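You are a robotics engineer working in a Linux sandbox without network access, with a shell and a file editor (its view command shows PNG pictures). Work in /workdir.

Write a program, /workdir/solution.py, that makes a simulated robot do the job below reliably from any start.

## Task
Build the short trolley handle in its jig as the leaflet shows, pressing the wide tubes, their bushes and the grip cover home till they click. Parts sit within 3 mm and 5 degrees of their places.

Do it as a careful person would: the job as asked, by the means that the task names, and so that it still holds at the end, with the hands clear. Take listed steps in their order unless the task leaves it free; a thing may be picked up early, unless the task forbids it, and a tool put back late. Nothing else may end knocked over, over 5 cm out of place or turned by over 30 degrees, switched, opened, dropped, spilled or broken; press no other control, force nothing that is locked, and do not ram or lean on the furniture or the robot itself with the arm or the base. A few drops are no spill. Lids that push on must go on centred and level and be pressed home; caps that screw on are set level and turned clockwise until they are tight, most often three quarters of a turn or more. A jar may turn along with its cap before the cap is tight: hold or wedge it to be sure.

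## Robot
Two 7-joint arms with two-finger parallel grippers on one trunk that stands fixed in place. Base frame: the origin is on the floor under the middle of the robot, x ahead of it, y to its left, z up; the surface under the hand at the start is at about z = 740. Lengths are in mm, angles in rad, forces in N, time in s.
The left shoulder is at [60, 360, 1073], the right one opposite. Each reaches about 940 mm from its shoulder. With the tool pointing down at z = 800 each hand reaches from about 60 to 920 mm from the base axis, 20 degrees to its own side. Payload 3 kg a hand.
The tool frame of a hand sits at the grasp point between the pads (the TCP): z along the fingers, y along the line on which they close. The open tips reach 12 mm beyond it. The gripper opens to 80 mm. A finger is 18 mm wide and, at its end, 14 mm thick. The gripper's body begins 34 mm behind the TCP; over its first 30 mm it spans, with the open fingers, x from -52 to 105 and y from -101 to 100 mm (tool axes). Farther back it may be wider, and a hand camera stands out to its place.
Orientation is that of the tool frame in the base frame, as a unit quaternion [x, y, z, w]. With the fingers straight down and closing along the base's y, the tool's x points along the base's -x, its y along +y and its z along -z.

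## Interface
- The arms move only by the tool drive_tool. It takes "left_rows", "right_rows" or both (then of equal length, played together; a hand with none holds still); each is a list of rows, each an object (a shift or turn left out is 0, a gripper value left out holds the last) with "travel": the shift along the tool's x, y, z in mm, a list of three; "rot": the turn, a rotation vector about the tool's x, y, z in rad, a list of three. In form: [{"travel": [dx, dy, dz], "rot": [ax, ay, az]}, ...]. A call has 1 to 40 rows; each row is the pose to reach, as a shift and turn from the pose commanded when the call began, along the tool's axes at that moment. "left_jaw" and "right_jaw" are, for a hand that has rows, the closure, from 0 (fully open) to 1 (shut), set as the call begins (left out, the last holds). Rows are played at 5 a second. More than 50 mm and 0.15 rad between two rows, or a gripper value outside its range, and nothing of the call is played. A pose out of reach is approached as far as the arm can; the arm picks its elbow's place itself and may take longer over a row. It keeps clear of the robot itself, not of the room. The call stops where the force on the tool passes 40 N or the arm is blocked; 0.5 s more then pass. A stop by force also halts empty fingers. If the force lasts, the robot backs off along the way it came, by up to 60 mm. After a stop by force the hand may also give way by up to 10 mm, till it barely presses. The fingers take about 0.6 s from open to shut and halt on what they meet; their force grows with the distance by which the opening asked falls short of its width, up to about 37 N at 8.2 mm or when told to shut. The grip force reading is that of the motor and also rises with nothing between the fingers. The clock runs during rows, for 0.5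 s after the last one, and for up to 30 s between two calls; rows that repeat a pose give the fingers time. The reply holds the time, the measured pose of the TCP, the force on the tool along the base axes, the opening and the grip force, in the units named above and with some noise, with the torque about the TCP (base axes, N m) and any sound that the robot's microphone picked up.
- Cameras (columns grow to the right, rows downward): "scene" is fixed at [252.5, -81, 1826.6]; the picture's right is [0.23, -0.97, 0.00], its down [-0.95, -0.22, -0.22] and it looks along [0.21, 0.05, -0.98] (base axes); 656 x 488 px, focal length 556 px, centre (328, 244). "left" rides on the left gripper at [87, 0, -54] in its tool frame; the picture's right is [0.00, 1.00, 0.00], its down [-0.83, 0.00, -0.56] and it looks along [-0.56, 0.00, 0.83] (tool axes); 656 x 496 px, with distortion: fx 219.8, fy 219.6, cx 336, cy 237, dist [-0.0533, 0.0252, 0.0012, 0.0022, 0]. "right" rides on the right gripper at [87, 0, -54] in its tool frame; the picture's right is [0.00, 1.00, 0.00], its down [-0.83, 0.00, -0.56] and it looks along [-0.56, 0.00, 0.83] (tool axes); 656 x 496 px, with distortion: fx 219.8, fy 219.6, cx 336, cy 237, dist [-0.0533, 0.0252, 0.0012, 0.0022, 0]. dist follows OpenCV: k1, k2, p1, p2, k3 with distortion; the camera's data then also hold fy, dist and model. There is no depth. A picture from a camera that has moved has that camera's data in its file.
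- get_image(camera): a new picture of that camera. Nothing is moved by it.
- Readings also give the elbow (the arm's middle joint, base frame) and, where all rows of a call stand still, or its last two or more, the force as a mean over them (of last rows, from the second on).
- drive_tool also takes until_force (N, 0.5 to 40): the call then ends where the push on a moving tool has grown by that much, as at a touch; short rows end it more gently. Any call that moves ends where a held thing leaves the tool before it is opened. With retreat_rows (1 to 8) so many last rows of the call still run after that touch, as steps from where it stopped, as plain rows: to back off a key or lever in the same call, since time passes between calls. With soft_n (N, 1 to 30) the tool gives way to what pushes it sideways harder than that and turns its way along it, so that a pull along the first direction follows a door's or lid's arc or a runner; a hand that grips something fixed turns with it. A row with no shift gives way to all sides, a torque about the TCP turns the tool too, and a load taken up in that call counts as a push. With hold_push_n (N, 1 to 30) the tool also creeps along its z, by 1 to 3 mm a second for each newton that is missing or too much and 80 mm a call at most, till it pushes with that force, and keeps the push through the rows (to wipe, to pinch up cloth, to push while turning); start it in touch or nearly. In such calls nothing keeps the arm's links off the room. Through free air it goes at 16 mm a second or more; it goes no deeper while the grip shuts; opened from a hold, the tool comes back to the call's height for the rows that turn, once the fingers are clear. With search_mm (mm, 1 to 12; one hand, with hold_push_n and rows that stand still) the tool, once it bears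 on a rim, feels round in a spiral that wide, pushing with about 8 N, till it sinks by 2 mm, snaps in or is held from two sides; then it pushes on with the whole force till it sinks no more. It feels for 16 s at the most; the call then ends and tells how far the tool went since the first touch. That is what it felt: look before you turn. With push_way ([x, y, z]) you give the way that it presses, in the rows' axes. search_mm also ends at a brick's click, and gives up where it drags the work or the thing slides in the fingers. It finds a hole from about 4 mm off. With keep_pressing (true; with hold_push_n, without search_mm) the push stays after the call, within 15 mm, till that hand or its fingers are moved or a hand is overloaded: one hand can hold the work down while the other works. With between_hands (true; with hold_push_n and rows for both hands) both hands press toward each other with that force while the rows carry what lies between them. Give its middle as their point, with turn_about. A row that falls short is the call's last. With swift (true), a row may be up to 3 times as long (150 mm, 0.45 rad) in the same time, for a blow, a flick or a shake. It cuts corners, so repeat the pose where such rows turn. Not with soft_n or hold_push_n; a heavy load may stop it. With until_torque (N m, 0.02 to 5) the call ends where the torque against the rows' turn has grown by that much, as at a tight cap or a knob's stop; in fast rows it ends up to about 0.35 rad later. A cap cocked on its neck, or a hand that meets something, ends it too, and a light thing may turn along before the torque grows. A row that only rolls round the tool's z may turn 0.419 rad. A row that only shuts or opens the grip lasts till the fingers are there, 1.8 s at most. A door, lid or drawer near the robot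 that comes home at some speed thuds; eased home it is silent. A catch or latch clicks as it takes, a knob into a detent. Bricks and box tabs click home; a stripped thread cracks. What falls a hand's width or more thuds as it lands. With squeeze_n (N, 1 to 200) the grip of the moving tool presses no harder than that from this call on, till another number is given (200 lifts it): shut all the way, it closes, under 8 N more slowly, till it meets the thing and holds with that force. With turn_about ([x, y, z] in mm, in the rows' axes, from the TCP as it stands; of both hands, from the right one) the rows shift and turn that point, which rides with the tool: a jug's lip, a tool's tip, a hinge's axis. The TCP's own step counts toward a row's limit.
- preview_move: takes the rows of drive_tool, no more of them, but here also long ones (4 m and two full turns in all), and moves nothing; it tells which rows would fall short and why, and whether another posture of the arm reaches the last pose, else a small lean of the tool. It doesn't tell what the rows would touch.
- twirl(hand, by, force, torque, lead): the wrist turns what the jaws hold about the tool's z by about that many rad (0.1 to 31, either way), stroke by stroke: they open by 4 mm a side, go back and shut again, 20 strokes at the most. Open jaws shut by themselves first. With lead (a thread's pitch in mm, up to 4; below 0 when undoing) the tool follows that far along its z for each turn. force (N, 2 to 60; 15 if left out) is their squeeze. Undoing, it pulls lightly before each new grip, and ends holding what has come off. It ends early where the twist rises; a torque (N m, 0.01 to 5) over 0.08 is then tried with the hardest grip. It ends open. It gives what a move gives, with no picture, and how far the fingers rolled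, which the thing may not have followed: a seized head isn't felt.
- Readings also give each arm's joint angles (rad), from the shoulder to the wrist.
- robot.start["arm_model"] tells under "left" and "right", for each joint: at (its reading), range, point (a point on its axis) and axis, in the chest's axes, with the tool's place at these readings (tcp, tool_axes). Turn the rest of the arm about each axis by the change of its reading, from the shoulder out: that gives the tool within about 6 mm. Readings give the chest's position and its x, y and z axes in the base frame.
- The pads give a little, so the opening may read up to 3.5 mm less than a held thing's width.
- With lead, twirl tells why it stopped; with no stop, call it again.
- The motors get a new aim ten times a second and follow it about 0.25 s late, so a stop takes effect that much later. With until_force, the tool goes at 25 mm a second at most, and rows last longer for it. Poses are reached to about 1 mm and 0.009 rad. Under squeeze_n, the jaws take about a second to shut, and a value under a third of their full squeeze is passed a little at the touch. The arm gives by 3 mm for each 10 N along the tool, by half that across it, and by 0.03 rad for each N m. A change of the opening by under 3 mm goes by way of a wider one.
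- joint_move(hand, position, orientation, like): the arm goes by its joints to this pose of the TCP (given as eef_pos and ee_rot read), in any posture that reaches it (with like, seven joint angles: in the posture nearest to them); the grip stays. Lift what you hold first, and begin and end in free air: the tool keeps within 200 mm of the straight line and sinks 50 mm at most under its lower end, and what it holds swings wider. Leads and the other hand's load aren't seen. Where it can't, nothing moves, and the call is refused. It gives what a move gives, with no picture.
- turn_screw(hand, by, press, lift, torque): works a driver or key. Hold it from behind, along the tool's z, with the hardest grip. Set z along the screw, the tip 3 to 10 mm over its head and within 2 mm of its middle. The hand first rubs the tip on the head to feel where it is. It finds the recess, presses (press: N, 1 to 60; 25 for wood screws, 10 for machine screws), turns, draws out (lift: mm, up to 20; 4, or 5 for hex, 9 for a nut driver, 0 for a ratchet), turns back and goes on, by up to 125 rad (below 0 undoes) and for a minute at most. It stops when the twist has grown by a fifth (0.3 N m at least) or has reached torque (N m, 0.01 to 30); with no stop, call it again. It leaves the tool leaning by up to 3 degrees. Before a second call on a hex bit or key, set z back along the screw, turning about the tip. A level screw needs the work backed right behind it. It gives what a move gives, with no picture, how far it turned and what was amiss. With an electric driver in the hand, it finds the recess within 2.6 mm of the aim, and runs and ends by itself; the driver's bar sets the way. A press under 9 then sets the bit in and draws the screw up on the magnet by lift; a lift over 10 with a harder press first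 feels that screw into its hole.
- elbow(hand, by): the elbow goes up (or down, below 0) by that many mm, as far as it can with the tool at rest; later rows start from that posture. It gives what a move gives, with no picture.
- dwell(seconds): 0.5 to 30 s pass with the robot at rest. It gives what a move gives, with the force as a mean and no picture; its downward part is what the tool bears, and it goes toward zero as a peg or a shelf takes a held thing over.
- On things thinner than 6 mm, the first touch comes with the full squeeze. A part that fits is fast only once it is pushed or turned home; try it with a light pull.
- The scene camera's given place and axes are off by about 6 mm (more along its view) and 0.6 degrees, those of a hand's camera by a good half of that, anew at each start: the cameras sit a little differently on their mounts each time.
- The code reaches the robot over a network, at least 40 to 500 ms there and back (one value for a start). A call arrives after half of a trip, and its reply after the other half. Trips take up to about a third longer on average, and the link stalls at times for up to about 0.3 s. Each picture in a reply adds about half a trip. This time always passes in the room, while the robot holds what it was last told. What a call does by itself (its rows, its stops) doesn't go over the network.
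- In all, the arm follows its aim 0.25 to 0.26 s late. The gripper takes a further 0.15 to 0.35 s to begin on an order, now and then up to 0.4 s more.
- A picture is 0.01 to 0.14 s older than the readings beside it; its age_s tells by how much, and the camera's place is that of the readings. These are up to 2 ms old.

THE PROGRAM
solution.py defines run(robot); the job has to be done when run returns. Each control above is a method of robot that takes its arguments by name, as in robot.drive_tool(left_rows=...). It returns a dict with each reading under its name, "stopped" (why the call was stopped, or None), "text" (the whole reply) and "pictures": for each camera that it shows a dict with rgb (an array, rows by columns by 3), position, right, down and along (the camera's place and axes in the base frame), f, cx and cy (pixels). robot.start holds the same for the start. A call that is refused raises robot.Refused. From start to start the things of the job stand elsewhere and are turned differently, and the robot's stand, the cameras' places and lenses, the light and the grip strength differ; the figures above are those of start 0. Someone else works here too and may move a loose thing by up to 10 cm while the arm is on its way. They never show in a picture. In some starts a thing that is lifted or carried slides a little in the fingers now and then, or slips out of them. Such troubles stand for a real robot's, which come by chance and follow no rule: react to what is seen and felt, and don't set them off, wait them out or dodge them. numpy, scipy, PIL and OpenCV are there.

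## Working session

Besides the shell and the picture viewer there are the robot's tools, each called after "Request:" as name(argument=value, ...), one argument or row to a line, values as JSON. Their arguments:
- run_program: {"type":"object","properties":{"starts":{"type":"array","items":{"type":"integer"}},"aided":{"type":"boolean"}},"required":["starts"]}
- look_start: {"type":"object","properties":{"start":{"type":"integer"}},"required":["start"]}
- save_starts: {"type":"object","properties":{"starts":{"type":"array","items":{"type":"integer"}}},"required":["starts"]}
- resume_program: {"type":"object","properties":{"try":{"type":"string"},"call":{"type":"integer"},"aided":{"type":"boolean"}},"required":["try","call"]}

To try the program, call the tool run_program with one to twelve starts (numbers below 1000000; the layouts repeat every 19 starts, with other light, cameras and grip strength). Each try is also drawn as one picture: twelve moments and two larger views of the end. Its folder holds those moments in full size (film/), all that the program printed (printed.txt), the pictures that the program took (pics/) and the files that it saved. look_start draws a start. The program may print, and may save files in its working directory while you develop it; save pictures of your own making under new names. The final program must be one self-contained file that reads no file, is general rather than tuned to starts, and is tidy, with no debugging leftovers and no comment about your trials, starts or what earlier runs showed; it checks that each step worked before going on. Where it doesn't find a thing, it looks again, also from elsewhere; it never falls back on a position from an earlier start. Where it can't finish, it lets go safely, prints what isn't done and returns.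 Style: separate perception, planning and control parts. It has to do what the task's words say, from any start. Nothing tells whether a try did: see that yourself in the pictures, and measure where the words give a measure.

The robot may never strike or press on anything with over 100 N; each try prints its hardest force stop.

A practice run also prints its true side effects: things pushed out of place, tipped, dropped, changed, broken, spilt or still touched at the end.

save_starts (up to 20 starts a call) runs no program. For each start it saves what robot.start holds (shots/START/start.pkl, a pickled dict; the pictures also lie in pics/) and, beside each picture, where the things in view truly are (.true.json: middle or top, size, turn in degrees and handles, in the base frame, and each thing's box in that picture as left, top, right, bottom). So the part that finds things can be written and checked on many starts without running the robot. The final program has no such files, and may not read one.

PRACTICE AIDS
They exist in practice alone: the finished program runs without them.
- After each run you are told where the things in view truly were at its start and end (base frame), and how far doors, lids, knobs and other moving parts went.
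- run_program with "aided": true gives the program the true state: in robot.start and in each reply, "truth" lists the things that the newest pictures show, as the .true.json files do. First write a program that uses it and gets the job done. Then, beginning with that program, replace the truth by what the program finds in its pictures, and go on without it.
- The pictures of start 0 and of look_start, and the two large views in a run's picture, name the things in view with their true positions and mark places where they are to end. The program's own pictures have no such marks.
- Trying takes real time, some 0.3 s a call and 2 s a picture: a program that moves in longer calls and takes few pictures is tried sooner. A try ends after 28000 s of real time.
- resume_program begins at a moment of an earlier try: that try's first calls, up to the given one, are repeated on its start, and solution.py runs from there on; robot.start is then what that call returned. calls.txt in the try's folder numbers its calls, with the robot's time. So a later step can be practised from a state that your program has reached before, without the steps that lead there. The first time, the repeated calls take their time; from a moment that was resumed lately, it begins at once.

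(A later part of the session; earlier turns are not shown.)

```bash
cd /workdir && cat src/30_view.py
```

```text
# ======================================================================
# Perception: pictures, and how well a shape fits them
# ======================================================================

# Ranges of lightness, redness and blueness, as logarithms of the ratio to the table's.
COLOURS = {
    "table": [(-0.70, 0.22), (-0.035, 0.032), (-0.028, 0.028)],
    "green": [(-1.20, -0.15), (-0.30, -0.04), (-0.13, -0.01)],
    "metal": [(-1.30, 0.40), (-0.10, 0.17), (0.00, 0.10)],
    "black": [(-3.00, -0.60), (-0.09, 0.28), (-0.04, 0.19)],
    "gloss": [(-3.00, 0.20), (0.07, 0.28), (0.05, 0.20)],
    "grey": [(-0.75, 0.14), (0.08, 0.19), (0.05, 0.12)],
    "white": [(-0.55, 0.70), (0.10, 0.23), (-0.012, 0.058)],
    "beige": [(-0.60, 0.60), (0.12, 0.26), (-0.14, -0.018)],
    "steel": [(-0.60, 0.60), (0.04, 0.22), (-0.09, 0.11)],
    "coil": [(-0.70, 0.35), (0.04, 0.19), (0.008, 0.095)],
    "brass": [(-0.90, 0.50), (0.12, 0.55), (-1.00, -0.13)],
    "red": [(-1.30, 0.10), (0.52, 1.60), (-0.09, 0.09)]}
COLOUR_BLUR = np.array([0.15, 0.025, 0.02], np.float32)


def camera_pose(picture):
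    axes = np.transpose([picture["right"], picture["down"], picture["along"]])
    return pose(Rotation.from_matrix(axes).as_matrix(), picture["position"])


def tones(rgb):
    """Lightness, redness and blueness of each pixel against the table, the commonest greenish colour."""
    red, green, blue = cv2.split(np.log(cv2.GaussianBlur(rgb.astype(np.float32), (0, 0), 0.6) + 12))
    tone = np.dstack([(red + green + blue) / 3, red - green, blue - green])
    some = tone[::4, ::4].reshape(-1, 3)
    some = some[(some[:, 1] + some[:, 2] < -0.12) & (some[:, 0] > 4.3)]
    if len(some):
        votes = cKDTree(some * [0.15, 1, 1]).query_ball_point(some[::40] * [0.15, 1, 1], 0.015, return_length=True)
        mode = some[::40][votes.argmax()]
        tone -= np.median(some[length((some - mode) * [0.15, 1, 1]) < 0.035], 0)
    tone[..., 1] -= 0.07 * np.clip(tone[..., 0], -0.5, 0.3)
    return tone


class View:
    """A picture of a hand's camera, freed of the lens's distortion, and the hand's state at that time."""

    def __init__(self, picture, hand):
        self.hand, self.tool, self.opening = hand, hand.tool, hand.opening
        self.focal = np.array([picture["f"], picture.get("fy", picture["f"])])
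        self.middle = np.array([picture["cx"], picture["cy"]]) + PIXEL_ORIGIN
        self.lens = np.vstack([np.c_[np.diag(self.focal), self.middle], Z])
        self.size = picture["rgb"].shape[1], LAST_FREE_ROW
        maps = cv2.initUndistortRectifyMap(self.lens, np.array(picture.get("dist", np.zeros(5)), float),
                                           None, self.lens, self.size, cv2.CV_32FC1)
        self.rgb = cv2.remap(np.asarray(picture["rgb"], np.uint8), *maps, cv2.INTER_CUBIC,
                             borderMode=cv2.BORDER_REPLICATE)
        whole = cv2.remap(np.ones(picture["rgb"].shape[:2], np.uint8), *maps, cv2.INTER_NEAREST)
        self.field = ndimage.binary_erosion(whole, iterations=5)
        tone = cv2.split(tones(self.rgb) / COLOUR_BLUR)
        self.shares = {}
        for colour, ranges in COLOURS.items():
            limits = (ranges / COLOUR_BLUR[:, None]).tolist()
            depth = np.min([np.minimum(t - low, high - t) for t, (low, high) in zip(tone, limits)], 0)
            self.shares[colour] = (255 * np.clip(depth + 0.5, 0, 1)).astype(np.uint8)
        self.shares["gloss"] = np.maximum(self.shares["gloss"], self.shares["black"])

    @property
    def camera(self):
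        return self.tool @ self.hand.mount

    def evidence(self, *colours):
        """For each pixel: 1 if it has one of the colours, -1 if it shows the table, else 0."""
        table = self.shares["table"] / np.float32(255)
        return np.max([self.shares[c] for c in colours], 0) / np.float32(255) * (1 - table) - table

    def pixels(self, points):
        """Pixels of points given in the camera's frame; far outside for those behind it."""
        return np.clip(points[:, :2] / np.maximum(points[:, 2:], 1e-3), -30, 30) * self.focal + self.middle

    def rays(self, pixels):
        return np.c_[(pixels - self.middle) / self.focal, np.ones(len(pixels))]

    def inside(self, pixels):
        return self.field[tuple(np.clip(pixels, 0, np.array(self.size) - 1).astype(int).T[::-1])]

    def screens(self, things):
        """The fingers and the things, as (shape, pose in the camera's frame)."""
        into = inverse(self.camera)
        return [(fingers(round(self.opening)), into @ self.tool), *((t.shape, into @ t.pose) for t in things)]

    def cover(self, bodies, colours=COLOURS):
        """The pixels in and next to the outlines of the bodies' blocks of these colours."""
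        mask = np.zeros(self.size[::-1], np.uint8)
        for shape, T in bodies:
            for block in shape.blocks:
                points = carry(T, block.corners)
                if points[:, 2].min() < 20:
                    points = carry(T, block.skin(20))
                    points = points[points[:, 2] > 10]
                if len(points) and (block.colour or shape.colour) in colours:
                    cv2.fillConvexPoly(mask, cv2.convexHull(np.rint(self.pixels(points)).astype(np.int32)), 1)
        return cv2.dilate(mask, np.ones((5, 5), np.uint8)) > 0


def sample(image, pixels):
    grid = pixels.astype(np.float32).reshape(-1, pixels.shape[-2], 2) if pixels.size else np.zeros((1, 1, 2), "f")
    values = cv2.remap(image, grid, None, cv2.INTER_LINEAR, borderMode=cv2.BORDER_REPLICATE)
    return np.resize(values, pixels.shape[:-1] + image.shape[2:]).astype(np.float32)


def unhidden(points, bodies):
    """Which points (camera frame) none of the bodies (shape, pose in the camera's frame) hides."""
    free = np.ones(len(points), bool)
    for shape, T in bodies:
        centre = carry(T, shape.centre)
        along = np.clip(points @ centre / np.sum(points ** 2, 1), 0, 1)
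        near = np.flatnonzero(free & (length(points * along[:, None] - centre) < shape.radius + 1))
        if len(near):
            depth, _ = shape.cast(inverse(T)[:3, 3], points[near] @ T[:3, :3], -0.2)
            free[near] = depth > 1
    return free


class Edges:
    """The edges of a shape that a view shows, and where its picture has them."""

    def __init__(self, view, shape, T, screens):
        self.view, self.shape = view, shape
        eye = inverse(T)[:3, 3]
        points, steps, curves = shape.edges(eye)
        keep = np.flatnonzero(view.inside(view.pixels(carry(T, points))))
        keep = keep[unhidden(carry(T, points[keep]), [(shape, T), *screens])]
        self.points, curves = points[keep], curves[keep]
        self.pixels = pixels = view.pixels(carry(T, self.points))
        along = view.pixels(carry(T, self.points + steps[keep])) - pixels
        spacing = length(along) + 1e-9
        self.along = along / spacing[:, None]
        self.across = self.along[:, ::-1] * [1, -1]
        self.share = np.minimum(spacing / 3, 1)
        before, beyond = (np.isfinite(shape.cast(eye, view.rays(pixels + side * self.across) @ T[:3, :3])[0])
                          for side in (-0.8, 0.8))
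        self.outward = before * 1.0 - beyond
        self.room = np.full(len(keep), 20.0)
        if len(keep):
            a, b = cKDTree(pixels).query_pairs(5, output_type="ndarray").T
            twins = (curves[a] != curves[b]) & (np.abs(np.sum(self.along[a] * self.along[b], 1)) > 0.9)
            a, b = a[twins], b[twins]
            gap = np.abs(np.sum((pixels[a] - pixels[b]) * self.across[a], 1))
            np.minimum.at(self.room, np.r_[a, b], np.r_[gap, gap])

    @cached_property
    def evidence(self):
        return self.view.evidence(*self.shape.colours)

    def seek(self, T, reach):
        """Looks across each edge, `reach` pixels to either side, for the step in colour.

        From afar, and for a coil, only the outline counts, where the shape's own colour ends.
        """
        outline = reach > FINE_REACH or self.shape.colour == "coil"
        pixels = self.view.pixels(carry(T, self.points))
        offsets = np.arange(-np.ceil(reach) - 1.5, np.ceil(reach) + 1.6, 0.5)
        line = pixels[:, None] + offsets[:, None] * self.across[:, None]
        image = self.evidence if outline else self.view.rgb
        profile = sum(sample(image, line + s * self.along[:, None]) for s in (-1.2, 0, 1.2)) / 3
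        profile = ndimage.gaussian_filter1d(profile, 2.0 if outline else 1.3, axis=1, order=1, mode="nearest")
        slope = np.maximum(-50 * profile * self.outward[:, None], 0) if outline else 2 * length(profile) / 3 ** 0.5
        slope, offsets = slope[:, 2:-2], offsets[2:-2]
        peak = (slope[:, 1:-1] >= slope[:, :-2]) & (slope[:, 1:-1] > slope[:, 2:])
        merit = peak * np.sqrt(slope[:, 1:-1]) * np.exp(-(offsets[1:-1] / reach) ** 2)
        k, rows = merit.argmax(1) + 1, np.arange(len(pixels))
        before, top, after = slope[rows, k - 1], slope[rows, k], slope[rows, k + 1]
        offset = offsets[k] + np.clip(0.25 * (after - before) / (2 * top - before - after + 1e-9), -0.3, 0.3)
        self.found = pixels + offset[:, None] * self.across
        self.strength = np.clip((top - 1.5) / 8, 0, 1) * (merit.max(1) > 0)
        self.weight = self.share * self.strength * (0.5 if outline else np.clip((self.room / 4) ** 2, 0.1, 1))

    def misses(self, T):
        return np.sum((self.view.pixels(carry(T, self.points)) - self.found) * self.across, 1)


def fit_edges(sights, spread, reaches=(9, 5, 2.5, 1.5)):
    """Fits parameters so that the shapes' edges lie on those of the pictures.

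    A sight is (view, shape, place, screens), where place(x) is the shape's pose in the camera's
    frame. `spread` tells how far each parameter may be from 0.
    """
    scale = np.diag(np.array(spread, float))[:, np.flatnonzero(spread)]
    x, unit = np.zeros(scale.shape[1]), np.eye(scale.shape[1])
    for reach in reaches:
        seen = [(Edges(view, shape, place(scale @ x), screens), place) for view, shape, place, screens in sights]
        seen = [(edges, place) for edges, place in seen if len(edges.points)]
        for _ in range(2 if seen else 0):
            for edges, place in seen:
                edges.seek(place(scale @ x), reach)
            miss, *nudged = (np.concatenate([edges.misses(place(scale @ (x + d))) for edges, place in seen])
                             for d in (0, *unit * 1e-4))
            slopes = (np.array(nudged) - miss).T / 1e-4
            weight, step = np.concatenate([edges.weight for edges, _ in seen]), np.zeros(len(x))
            for _ in range(4):
                w = weight / (1 + ((miss + slopes @ step) / (0.4 * reach)) ** 2) ** 2
                step = -np.linalg.solve(slopes.T @ (slopes * w[:, None]) + unit, slopes.T @ (w * miss) + x)
            x = x + step
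    return scale @ x


@dataclass(eq=False)
class Thing:
    """A shape at a pose in the base frame."""

    shape: Shape
    pose: np.ndarray
    level: bool = True      # it rests on the table in one of its shape's rests
    merit: float = 0.0      # how well the pictures showed it there, up to 1

    @property
    def centre(self):
        return carry(self.pose, self.shape.centre)

    def skin(self, step):
        return carry(self.pose, self.shape.skin(step))

    def overlaps(self, other):
        points = carry(inverse(other.pose) @ self.pose, np.vstack(list(self.shape.matter.values())))
        return np.mean(other.shape.holds(points) >= 0) > 0.15 or length(self.centre - other.centre) < min(
            *self.shape.size, *other.shape.size) * 0.8


def matter_seen(thing, view, screens):
    """The evidence for the thing's colour at those points of it that the view shows."""
    found = []
    for colour, points in thing.shape.matter.items():
        points = carry(inverse(view.camera) @ thing.pose, points)
        points = points[view.inside(view.pixels(points))]
        points = points[unhidden(points, screens)]
        found += list(sample(view.evidence(colour), view.pixels(points))) if len(points) else []
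    return np.array(found)


def likeness(thing, views, others):
    """How well the views show the thing: its colour within its outline and not beyond, and its edges."""
    colour, spill, lines = np.zeros((3, 2))
    for view in views:
        T, screens = inverse(view.camera) @ thing.pose, view.screens(others)
        found = matter_seen(thing, view, screens)
        colour += found.sum(), len(found)
        edges = Edges(view, thing.shape, T, screens)
        if len(edges.points):
            edges.seek(T, 2)
            lines += edges.share @ (np.minimum(3 * edges.strength, 1) * np.exp(-edges.misses(T) ** 2)), edges.share.sum()
            beyond = edges.pixels + 3 * edges.across * edges.outward[:, None]
            share = edges.share * np.abs(edges.outward) * unhidden(2000 * view.rays(beyond), [(thing.shape, T), *screens])
            spill += share @ np.maximum(sample(edges.evidence, beyond), 0), share.sum()
    colour, spill, lines = (total / (count + 5) for total, count in (colour, spill, lines))
    DEBUG['like'] = np.array([colour, spill, lines])  # DEV
    return (colour - spill + lines) / 2


def refit(thing, views, others, spread=None, frame=np.eye(4), **options):
    """The thing as the views place it. `spread` is its freedom along and about the axes of `frame`."""
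    if spread is None:
        spread = [6, 6, 0, 0, 0, 0.2] if thing.level else [6, 6, 6, 0.2, 0.2, 0.2]
    pivot = pose(frame[:3, :3], thing.centre)
    rest = inverse(pivot) @ thing.pose
    x = fit_edges([(view, thing.shape, lambda x, into=inverse(view.camera) @ pivot: into @ twist(x) @ rest,
                    view.screens(others)) for view in views], spread, **options)
    fitted = Thing(thing.shape, pivot @ twist(x) @ rest, thing.level)
    fitted.merit = likeness(fitted, views, others)
    fitted.note = DEBUG['like']  # DEV
    return fitted


def best_views(thing, views, others, count):
    """The views that show most of the thing, and largest."""
    worth = [len(matter_seen(thing, view, view.screens(others))) / length(view.camera[:3, 3] - thing.centre) ** 2
             for view in views]
    return [views[k] for k in np.argsort(worth)[::-1][:count] if worth[k] > 0]
```

```bash
cd /workdir && cat src/35_find.py
```

```text
# ======================================================================
# Perception: finding things
# ======================================================================

def alike(colour):
    """The colours that can be taken for this one."""
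    own = np.array(COLOURS[colour])
    return [name for name, other in COLOURS.items() if colour == "coil"
            or np.all(np.minimum(own, other)[:, 1] + COLOUR_BLUR / 2 > np.maximum(own, other)[:, 0])]


def plausibility(thing):
    """Its merit, with a little more for lying level and the right way up."""
    return thing.merit + 0.04 * thing.level + 0.04 * (thing.pose[2, 2] > 0.9)


def variants(thing):
    """The thing, and the thing turned in each way in which it would fill about the same space."""
    shape, found = thing.shape, [thing]
    if thing.level:
        lengthwise = np.eye(3)[shape.size.argmax()]
        heading = [np.arctan2(*(T[:3, :3] @ lengthwise)[1::-1]) for T in (thing.pose, *shape.rests)]
        poses = [shift(*thing.centre[:2], TABLE) @ turn(Z * (heading[0] - own + yaw)) @ rest
                 for rest, own in zip(shape.rests, heading[1:]) for yaw in np.arange(0, 360, 30) * DEG]
    else:
        turns = [*map(pose, Rotation.create_group("O").as_matrix()),
                 *(turn(axis * angle) for axis in (X, Y, Z) for angle in np.arange(30, 360, 30) * DEG)]
        poses = [thing.pose @ about(shape.centre, T) for T in turns]
    for T in poses:
        stray = np.abs(carry(inverse(thing.pose) @ T, shape.corners) - shape.centre) - shape.size / 2
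        if stray.max() < 14 and all(shape.turn_between(T, other.pose) > 15 * DEG for other in found):
            found.append(Thing(shape, T, thing.level))
    return found


def polish(thing, views, others):
    """The best fit among the thing's variants."""
    rough = sorted((refit(guess, views[:3], others, reaches=(4, 2.5)) for guess in variants(thing)), key=plausibility)
    return max((refit(guess, views, others, reaches=(2.5, 2, 1.5)) for guess in rough[-3:]), key=plausibility)


class Finder:
    """Searches a patch of the table, seen in several views, for things that aren't known yet."""

    CELL = 3.0

    def __init__(self, views, middle, reach):
        self.views, self.low = views, np.array([*np.subtract(middle[:2], reach), TABLE + self.CELL / 2])
        self.count = tuple(int(2 * half / self.CELL) + 1 for half in reach)
        self.places = (self.low[:2] + self.CELL * lattice(*map(np.arange, self.count))).reshape(*self.count, 2)
        self.allowed = np.ones(self.count, bool)
        self.random = np.random.default_rng(0)
        self.weights = []
        for view in views:
            rays = view.rays(lattice(*map(np.arange, view.size[::-1]))[:, ::-1]) @ view.camera[:3, :3].T
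            nearness = np.maximum(-rays[:, 2] / length(rays), 0) * 350 / (view.camera[2, 3] - TABLE)
            weight = np.minimum(nearness, 1.3).reshape(view.size[::-1]) ** 2 * ~view.cover(view.screens([]))
            self.weights.append(weight.astype(np.float32))

    def volume(self, images, height):
        """The mean of the views' images for each cell up to that height, indexed by x, y, z."""
        sums = np.zeros((int(height / self.CELL) + 1, *self.count, 2), np.float32)
        for view, weight, image in zip(self.views, self.weights, images):
            pair = np.dstack([weight * image, weight])
            into = view.lens @ (inverse(view.camera) @ shift(*self.low))[:3] * [*[self.CELL] * 3, 1]
            for k, layer in enumerate(sums):
                layer += cv2.warpPerspective(pair, np.c_[into[:, 1], into[:, 0], into[:, 3] + k * into[:, 2]],
                                             self.count[::-1], flags=cv2.INTER_NEAREST | cv2.WARP_INVERSE_MAP)
        return np.moveaxis(sums[..., 0] / (sums[..., 1] + 0.4), 0, 2)

    def evidence(self, colour, known, height):
        """The volume of a colour's evidence, less what the known things account for."""
        images = [np.minimum(view.evidence(colour), ~view.cover(view.screens(known), alike(colour)))
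                  for view in self.views]
        return self.volume(images, height)

    def values(self, volume, points):
        cells = np.rint((points - self.low) / self.CELL).astype(int)
        return volume[tuple(np.moveaxis(np.clip(cells, 0, np.array(volume.shape) - 1), -1, 0))]

    def scores(self, shape, volumes, poses):
        """How well the shape fills the evidence at each pose."""
        filled, lowest = [], []
        for colour, volume in volumes.items():
            points = carry(poses, shape.matter[colour])
            filled.append(self.values(volume, points))
            lowest.append(points[..., 2].min(1))
        halo = carry(poses, shape.halo)
        spill = np.maximum(self.values(volumes[shape.colour], halo), 0) * (halo[..., 2] > TABLE)
        sunk = np.maximum(TABLE - 1 - np.min(lowest, 0), 0)
        return np.hstack(filled).mean(1) - 0.6 * spill.mean(1) - 0.05 * sunk

    def seeds(self, volume, count, rejected):
        """Centres of the most promising cells, some way apart and away from the rejected guesses."""
        smooth = ndimage.uniform_filter(volume, 2, mode="nearest")
        untried = np.all([self.allowed, *(length(self.places - guess.centre[:2]) > 55 for guess in rejected)], 0)
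        cells = np.argwhere((smooth > 0.15) & untried[..., None])
        cells = cells[np.argsort(-smooth[tuple(cells.T)])]
        first = np.unique(cells[:, :2] // 4, axis=0, return_index=True)[1]
        return self.low + self.CELL * cells[np.sort(first)[:count]]

    def climb(self, shape, volumes, poses, freedom, keep):
        """Improves the best poses by random steps. Gives the best ones that lie apart, with their scores."""
        scores = np.concatenate([self.scores(shape, volumes, some)
                                 for some in np.array_split(poses, len(poses) // 2000 + 1)])
        for count, size in ((120, 8), (120, 6), (80, 4), (60, 3), (50, 2), (40, 1.5), (40, 1)):
            poses = poses[np.argsort(-scores)]
            squares = np.unique(carry(poses, [shape.centre])[:, 0, :2] // 60, axis=0, return_inverse=True)[1].ravel()
            rivals = np.cumsum(squares[:, None] == np.arange(squares.max() + 1), 0)[np.arange(len(poses)), squares]
            poses = poses[rivals <= count // 6][:count]
            steps = self.random.normal(size=(len(poses), 16, 6)) * freedom * size
            steps[:, 0] = 0
            steps, tried = steps.reshape(-1, 6), np.repeat(poses, 16, 0)
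            centres = carry(tried, [shape.centre])[:, 0] + steps[:, :3]
            tried[:, :3, :3] = Rotation.from_rotvec(steps[:, 3:] / shape.radius).as_matrix() @ tried[:, :3, :3]
            tried[:, :3, 3] = centres - tried[:, :3, :3] @ shape.centre
            scores = self.scores(shape, volumes, tried).reshape(-1, 16)
            poses, scores = tried[scores.argmax(1) + 16 * np.arange(len(poses))], scores.max(1)
        chosen, centres = [], carry(poses, [shape.centre])[:, 0]
        for k in np.argsort(-scores):
            if all(length(centres[k] - centres[j]) > 0.4 * shape.radius + 6 for j in chosen):
                chosen.append(k)
        return [(scores[k], poses[k]) for k in chosen[:keep]]

    def guesses(self, shape, known, level, rejected=()):
        """Likely poses of the shape, as things: at rest on the table, or else in any pose."""
        height = max(carry(T, np.vstack([shape.halo, *shape.matter.values()]))[:, 2].max() for T in shape.rests)
        if not level:
            height = max(t.skin(50)[:, 2].max() for t in known if t.shape is not LEAFLET) - TABLE + 60
        volumes = {colour: self.evidence(colour, known, height) for colour in shape.matter if colour != "metal"}
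        seeds = self.seeds(volumes[shape.colour], 500 if level else 60, rejected)
        if not len(seeds):
            return []
        if level:
            yaws = np.linspace(0, 2 * np.pi, 2 * int(min(shape.radius, 100) / 8) + 5, endpoint=False)
            families = [np.array([shift(z=TABLE) @ turn(Z * yaw) @ T for yaw in yaws]) for T in shape.rests]
        else:
            families = [np.array([pose(R, -R @ shape.centre) for R in Rotation.random(120, self.random).as_matrix()])
                        for _ in range(3)]
        freedom, found = np.array([1, 1, 0, 0, 0, 1]) if level else np.full(6, 0.8), []
        for family in families:
            poses = np.tile(family, (len(seeds), 1, 1))
            poses[:, :3, 3] += np.repeat(seeds * (freedom[:3] > 0), len(family), 0)
            found += self.climb(shape, volumes, poses, freedom, 3)
        found.sort(key=lambda guess: -guess[0])
        return [Thing(shape, T, level, score) for score, T in found[:6] if score > 0.4 * found[0][0] > 0.02]

    def find(self, shape, known, level=True):
        """The likeliest thing of this shape, fitted to the pictures; one without merit if there is none."""
        found = []
        for _ in range(3):
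            found += [refit(guess, best_views(guess, self.views, known, 4), known, reaches=(5, 2.5))
                      for guess in self.guesses(shape, known, level, found)]
            best = max(found, key=plausibility, default=Thing(shape, np.eye(4)))
            if not found or best.merit > LIKELY:
                break
        if found and shape in PARTS:
            best = polish(best, best_views(best, self.views, known, 5), known)
        log('    ?', best, 'of', *sorted(found, key=plausibility)[::-1][:2])  # DEV
        return best

    def table_outline(self):
        """The corners of the largest stretch of bare table in the patch."""
        bare = self.volume([view.shares["table"] / np.float32(255) for view in self.views], 0)[..., 0] > 0.25
        labels, _ = ndimage.label(ndimage.binary_opening(bare, iterations=4))
        largest = labels == np.bincount(labels.ravel())[1:].argmax() + 1
        return cv2.convexHull(self.places[largest].astype(np.float32))[:, 0]

    def clutter(self, known):
        """The top points of whatever stands on the table besides the known things."""
        images = [np.minimum(1 - view.shares["table"] / np.float32(127.5), ~view.cover(view.screens(known)))
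                  for view in self.views]
        layers = np.cumprod(self.volume(images, 130) > 0.55, 2).sum(2) * self.allowed
        layers = ndimage.grey_opening(layers, 3)
        return np.c_[self.places[layers > 1], TABLE + self.CELL * layers[layers > 1]]


def calibrate(hands, views, marks, things, reaches):
    """Fits the places of the cameras on the hands, and those of the marks on the table, to the views."""
    def mount(hand, x):
        return hand.mount @ twist(x[6 * hands.index(hand):])

    def placed(mark, x):
        dx, dy, yaw = x[6 * len(hands):].reshape(-1, 3)[marks.index(mark)]
        return about(mark.centre, twist([dx, dy, 0, 0, 0, yaw])) @ mark.pose

    sights = [(view, mark.shape, lambda x, v=view, mark=mark: inverse(v.tool @ mount(v.hand, x)) @ placed(mark, x),
               view.screens([thing for thing in things if thing is not mark]))
              for view in views for mark in marks if length(view.camera[:3, 3] - mark.centre) < 450]
    x = fit_edges(sights, [4, 4, 8, 0.008, 0.008, 0.008] * len(hands) + [8, 8, 0.05] * len(marks), reaches)
    for mark in marks:
        mark.pose = placed(mark, x)
    for hand in hands:
        hand.mount = mount(hand, x)


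class World:
    """What is known of the table and the things on it."""

    def __init__(self):
        self.jig, self.fixtures = None, []
        self.loose, self.built = [], []
        self.frame = None                   # of the handle, which has some play in the jig
        self.clutter = np.zeros((0, 3))
        self.sides = np.array([[0.0, 0.0, -1e4]])
        self.clues = []                     # places from which parts have gone

    def things(self, *but):
        return [thing for thing in (*self.fixtures, *self.built, *self.loose) if thing not in but]

    def inland(self, places):
        """How far the places lie from the table's edge."""
        return -(places[..., :2] @ self.sides[:, :2].T + self.sides[:, 2]).max(-1)

    def missing(self, shape):
        return sum(step.shape is shape for step in STEPS) - sum(thing.shape is shape for thing in self.things())

    @property
    def floor(self):
        """The height up to which there may be things that aren't known."""
        return TABLE + (260 if self.frame is None else 100 if any(map(self.missing, PARTS)) else 0)

    def seated(self, step):
        return Thing(step.shape, self.frame @ step.seat, False)

    def supposing(self, done, loose):
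        """The world as it would be with so many steps done and these loose parts."""
        other = copy.copy(self)
        other.built, other.loose = [*map(self.seated, STEPS[:done])], loose
        return other

    def find_jig(self, views):
        found = Finder(views, *WORK_AREA).guesses(JIG, [], True)
        if found and found[0].merit > 0.2:
            self.jig = found[0]
            self.fixtures.append(self.jig)

    def take_stock(self, views):
        """Finds the table's edges, the leaflet, the stands and the parts."""
        finder = Finder(views, *WORK_AREA)
        self.sides = ConvexHull(finder.table_outline()).equations
        for shape in (LEAFLET, TUBE_STAND, SPRING_STAND):
            found = finder.find(shape, self.things())
            if found.merit > DOUBTFUL:
                self.fixtures.append(self.fill_stand(found, views) if shape is TUBE_STAND else found)
        self.discover(finder)
        self.clutter, self.frame = finder.clutter(self.things()), self.jig.pose

    def fill_stand(self, stand, views):
        """Settles which way round the tube stand is, and adds the parts that stand in it."""
        views, ways = best_views(stand, views, self.things(), 6), []
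        for half_turn in TUBE_STAND.symmetries:
            parts = [Thing(shape, stand.pose @ half_turn @ slot, False) for shape, slot in STAND_SLOTS]
            way = refit(Thing(TUBE_STAND, stand.pose @ half_turn), views, self.things() + parts)
            parts = [refit(part, views, [way, *(other for other in parts if other is not part)],
                           [3, 3, 0, 0.05, 0.05, 0.03], reaches=(5, 2.5, 1.5)) for part in parts]
            ways.append([way, *parts])
        stand, *parts = max(ways, key=lambda way: sum(thing.merit for thing in way))
        log('stand', stand, *parts)  # DEV
        self.loose += [part for part in parts if part.merit > DOUBTFUL]
        return stand

    def discover(self, finder, any_pose=False):
        """Adds those of the missing parts that the finder's views show."""
        finder.allowed = self.inland(finder.places) > 5
        for shape in PARTS:
            while self.missing(shape):
                found = finder.find(shape, self.things())
                if any_pose and found.merit < SURE:
                    found = max(found, finder.find(shape, self.things(), level=False), key=plausibility)
                if found.merit < LIKELY or any(map(found.overlaps, self.things())):
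                    break
                self.add(found)

    def add(self, thing):
        log('found', thing)  # DEV
        self.loose.append(thing)
        gaps, _ = cKDTree(thing.skin(5)[:, :2]).query(self.clutter[:, :2])
        self.clutter = self.clutter[gaps > 15]

    def lose(self, thing, place):
        log('lose', thing, place)  # DEV
        self.loose = [other for other in self.loose if other is not thing]
        self.clues.append(place)

    def update(self, part, views):
        """Fits a loose part to new views. False if the last of them doesn't show it near its place."""
        others = self.things(part)
        fits = [refit(part, views, others)]
        if part.level and fits[0].merit < SURE:
            fits.append(refit(Thing(part.shape, part.pose, False), views, others))
        best = max(fits, key=lambda fit: fit.merit + 0.08 * fit.level)
        last = likeness(best, views[-1:], others)
        log('update', *fits, 'moved', best.centre - part.centre, 'last', last, DEBUG['like'])  # DEV
        part.pose, part.level, part.merit = best.pose, best.level, best.merit
        if min(last, best.merit) < DOUBTFUL and part in self.loose:
            self.lose(part, part.centre)
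        return part in self.loose

    def audit(self, view, held):
        """Drops the loose parts in whose place the view shows bare table."""
        for thing in self.loose:
            if length(view.camera[:3, 3] - thing.centre) < 25 * min(thing.shape.size) + 100:
                seen = matter_seen(thing, view, view.screens(self.things(thing) + held))
                if len(seen) > 60 and seen.mean() < -0.6:
                    self.lose(thing, thing.centre)

    def measure_handle(self, views):
        """Fits the place of the parts in the jig, as one piece."""
        seats = [inverse(self.frame) @ part.pose for part in self.built]
        sights = [(view, part.shape, lambda x, into=inverse(view.camera) @ self.frame, seat=seat: into @ twist(x) @ seat,
                   view.screens(self.things(part)))
                  for view in views for part, seat in zip(self.built, seats) if not part.shape.round]
        self.frame = self.frame @ twist(fit_edges(sights, [1, 1, 0, 0, 0, 0.01], (2.5, 1.5)))
        for part, seat in zip(self.built, seats):
            part.pose = self.frame @ seat
        log('frame', self.frame)  # DEV


def measure_grasp(hand, view):
    """The tool's pose in the frame of the held part, which may have slid between the pads."""
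    held = Thing(hand.load, view.tool @ inverse(hand.grasp), False)
    kept = refit(held, [view], [], [0.8, 0, 0, 0, 0.01, 0], view.tool, reaches=(3, 2, 1.5))
    slid = refit(held, [view], [], [6, 0, 6, 0, 0.2, 0], view.tool, reaches=(20, 12, 8, 5, 2.5, 1.5))
    best = slid if slid.merit > kept.merit + 0.05 else kept
    log('grasp', *[x for f in (kept, slid) for x in ((lambda d: np.r_[d[[0, 2]], d[4] / DEG])(untwist(inverse(view.tool) @ f.pose @ hand.grasp)), f.merit, np.array(f.note))], 'SLID' * (best is slid))  # DEV
    return inverse(best.pose) @ view.tool
```

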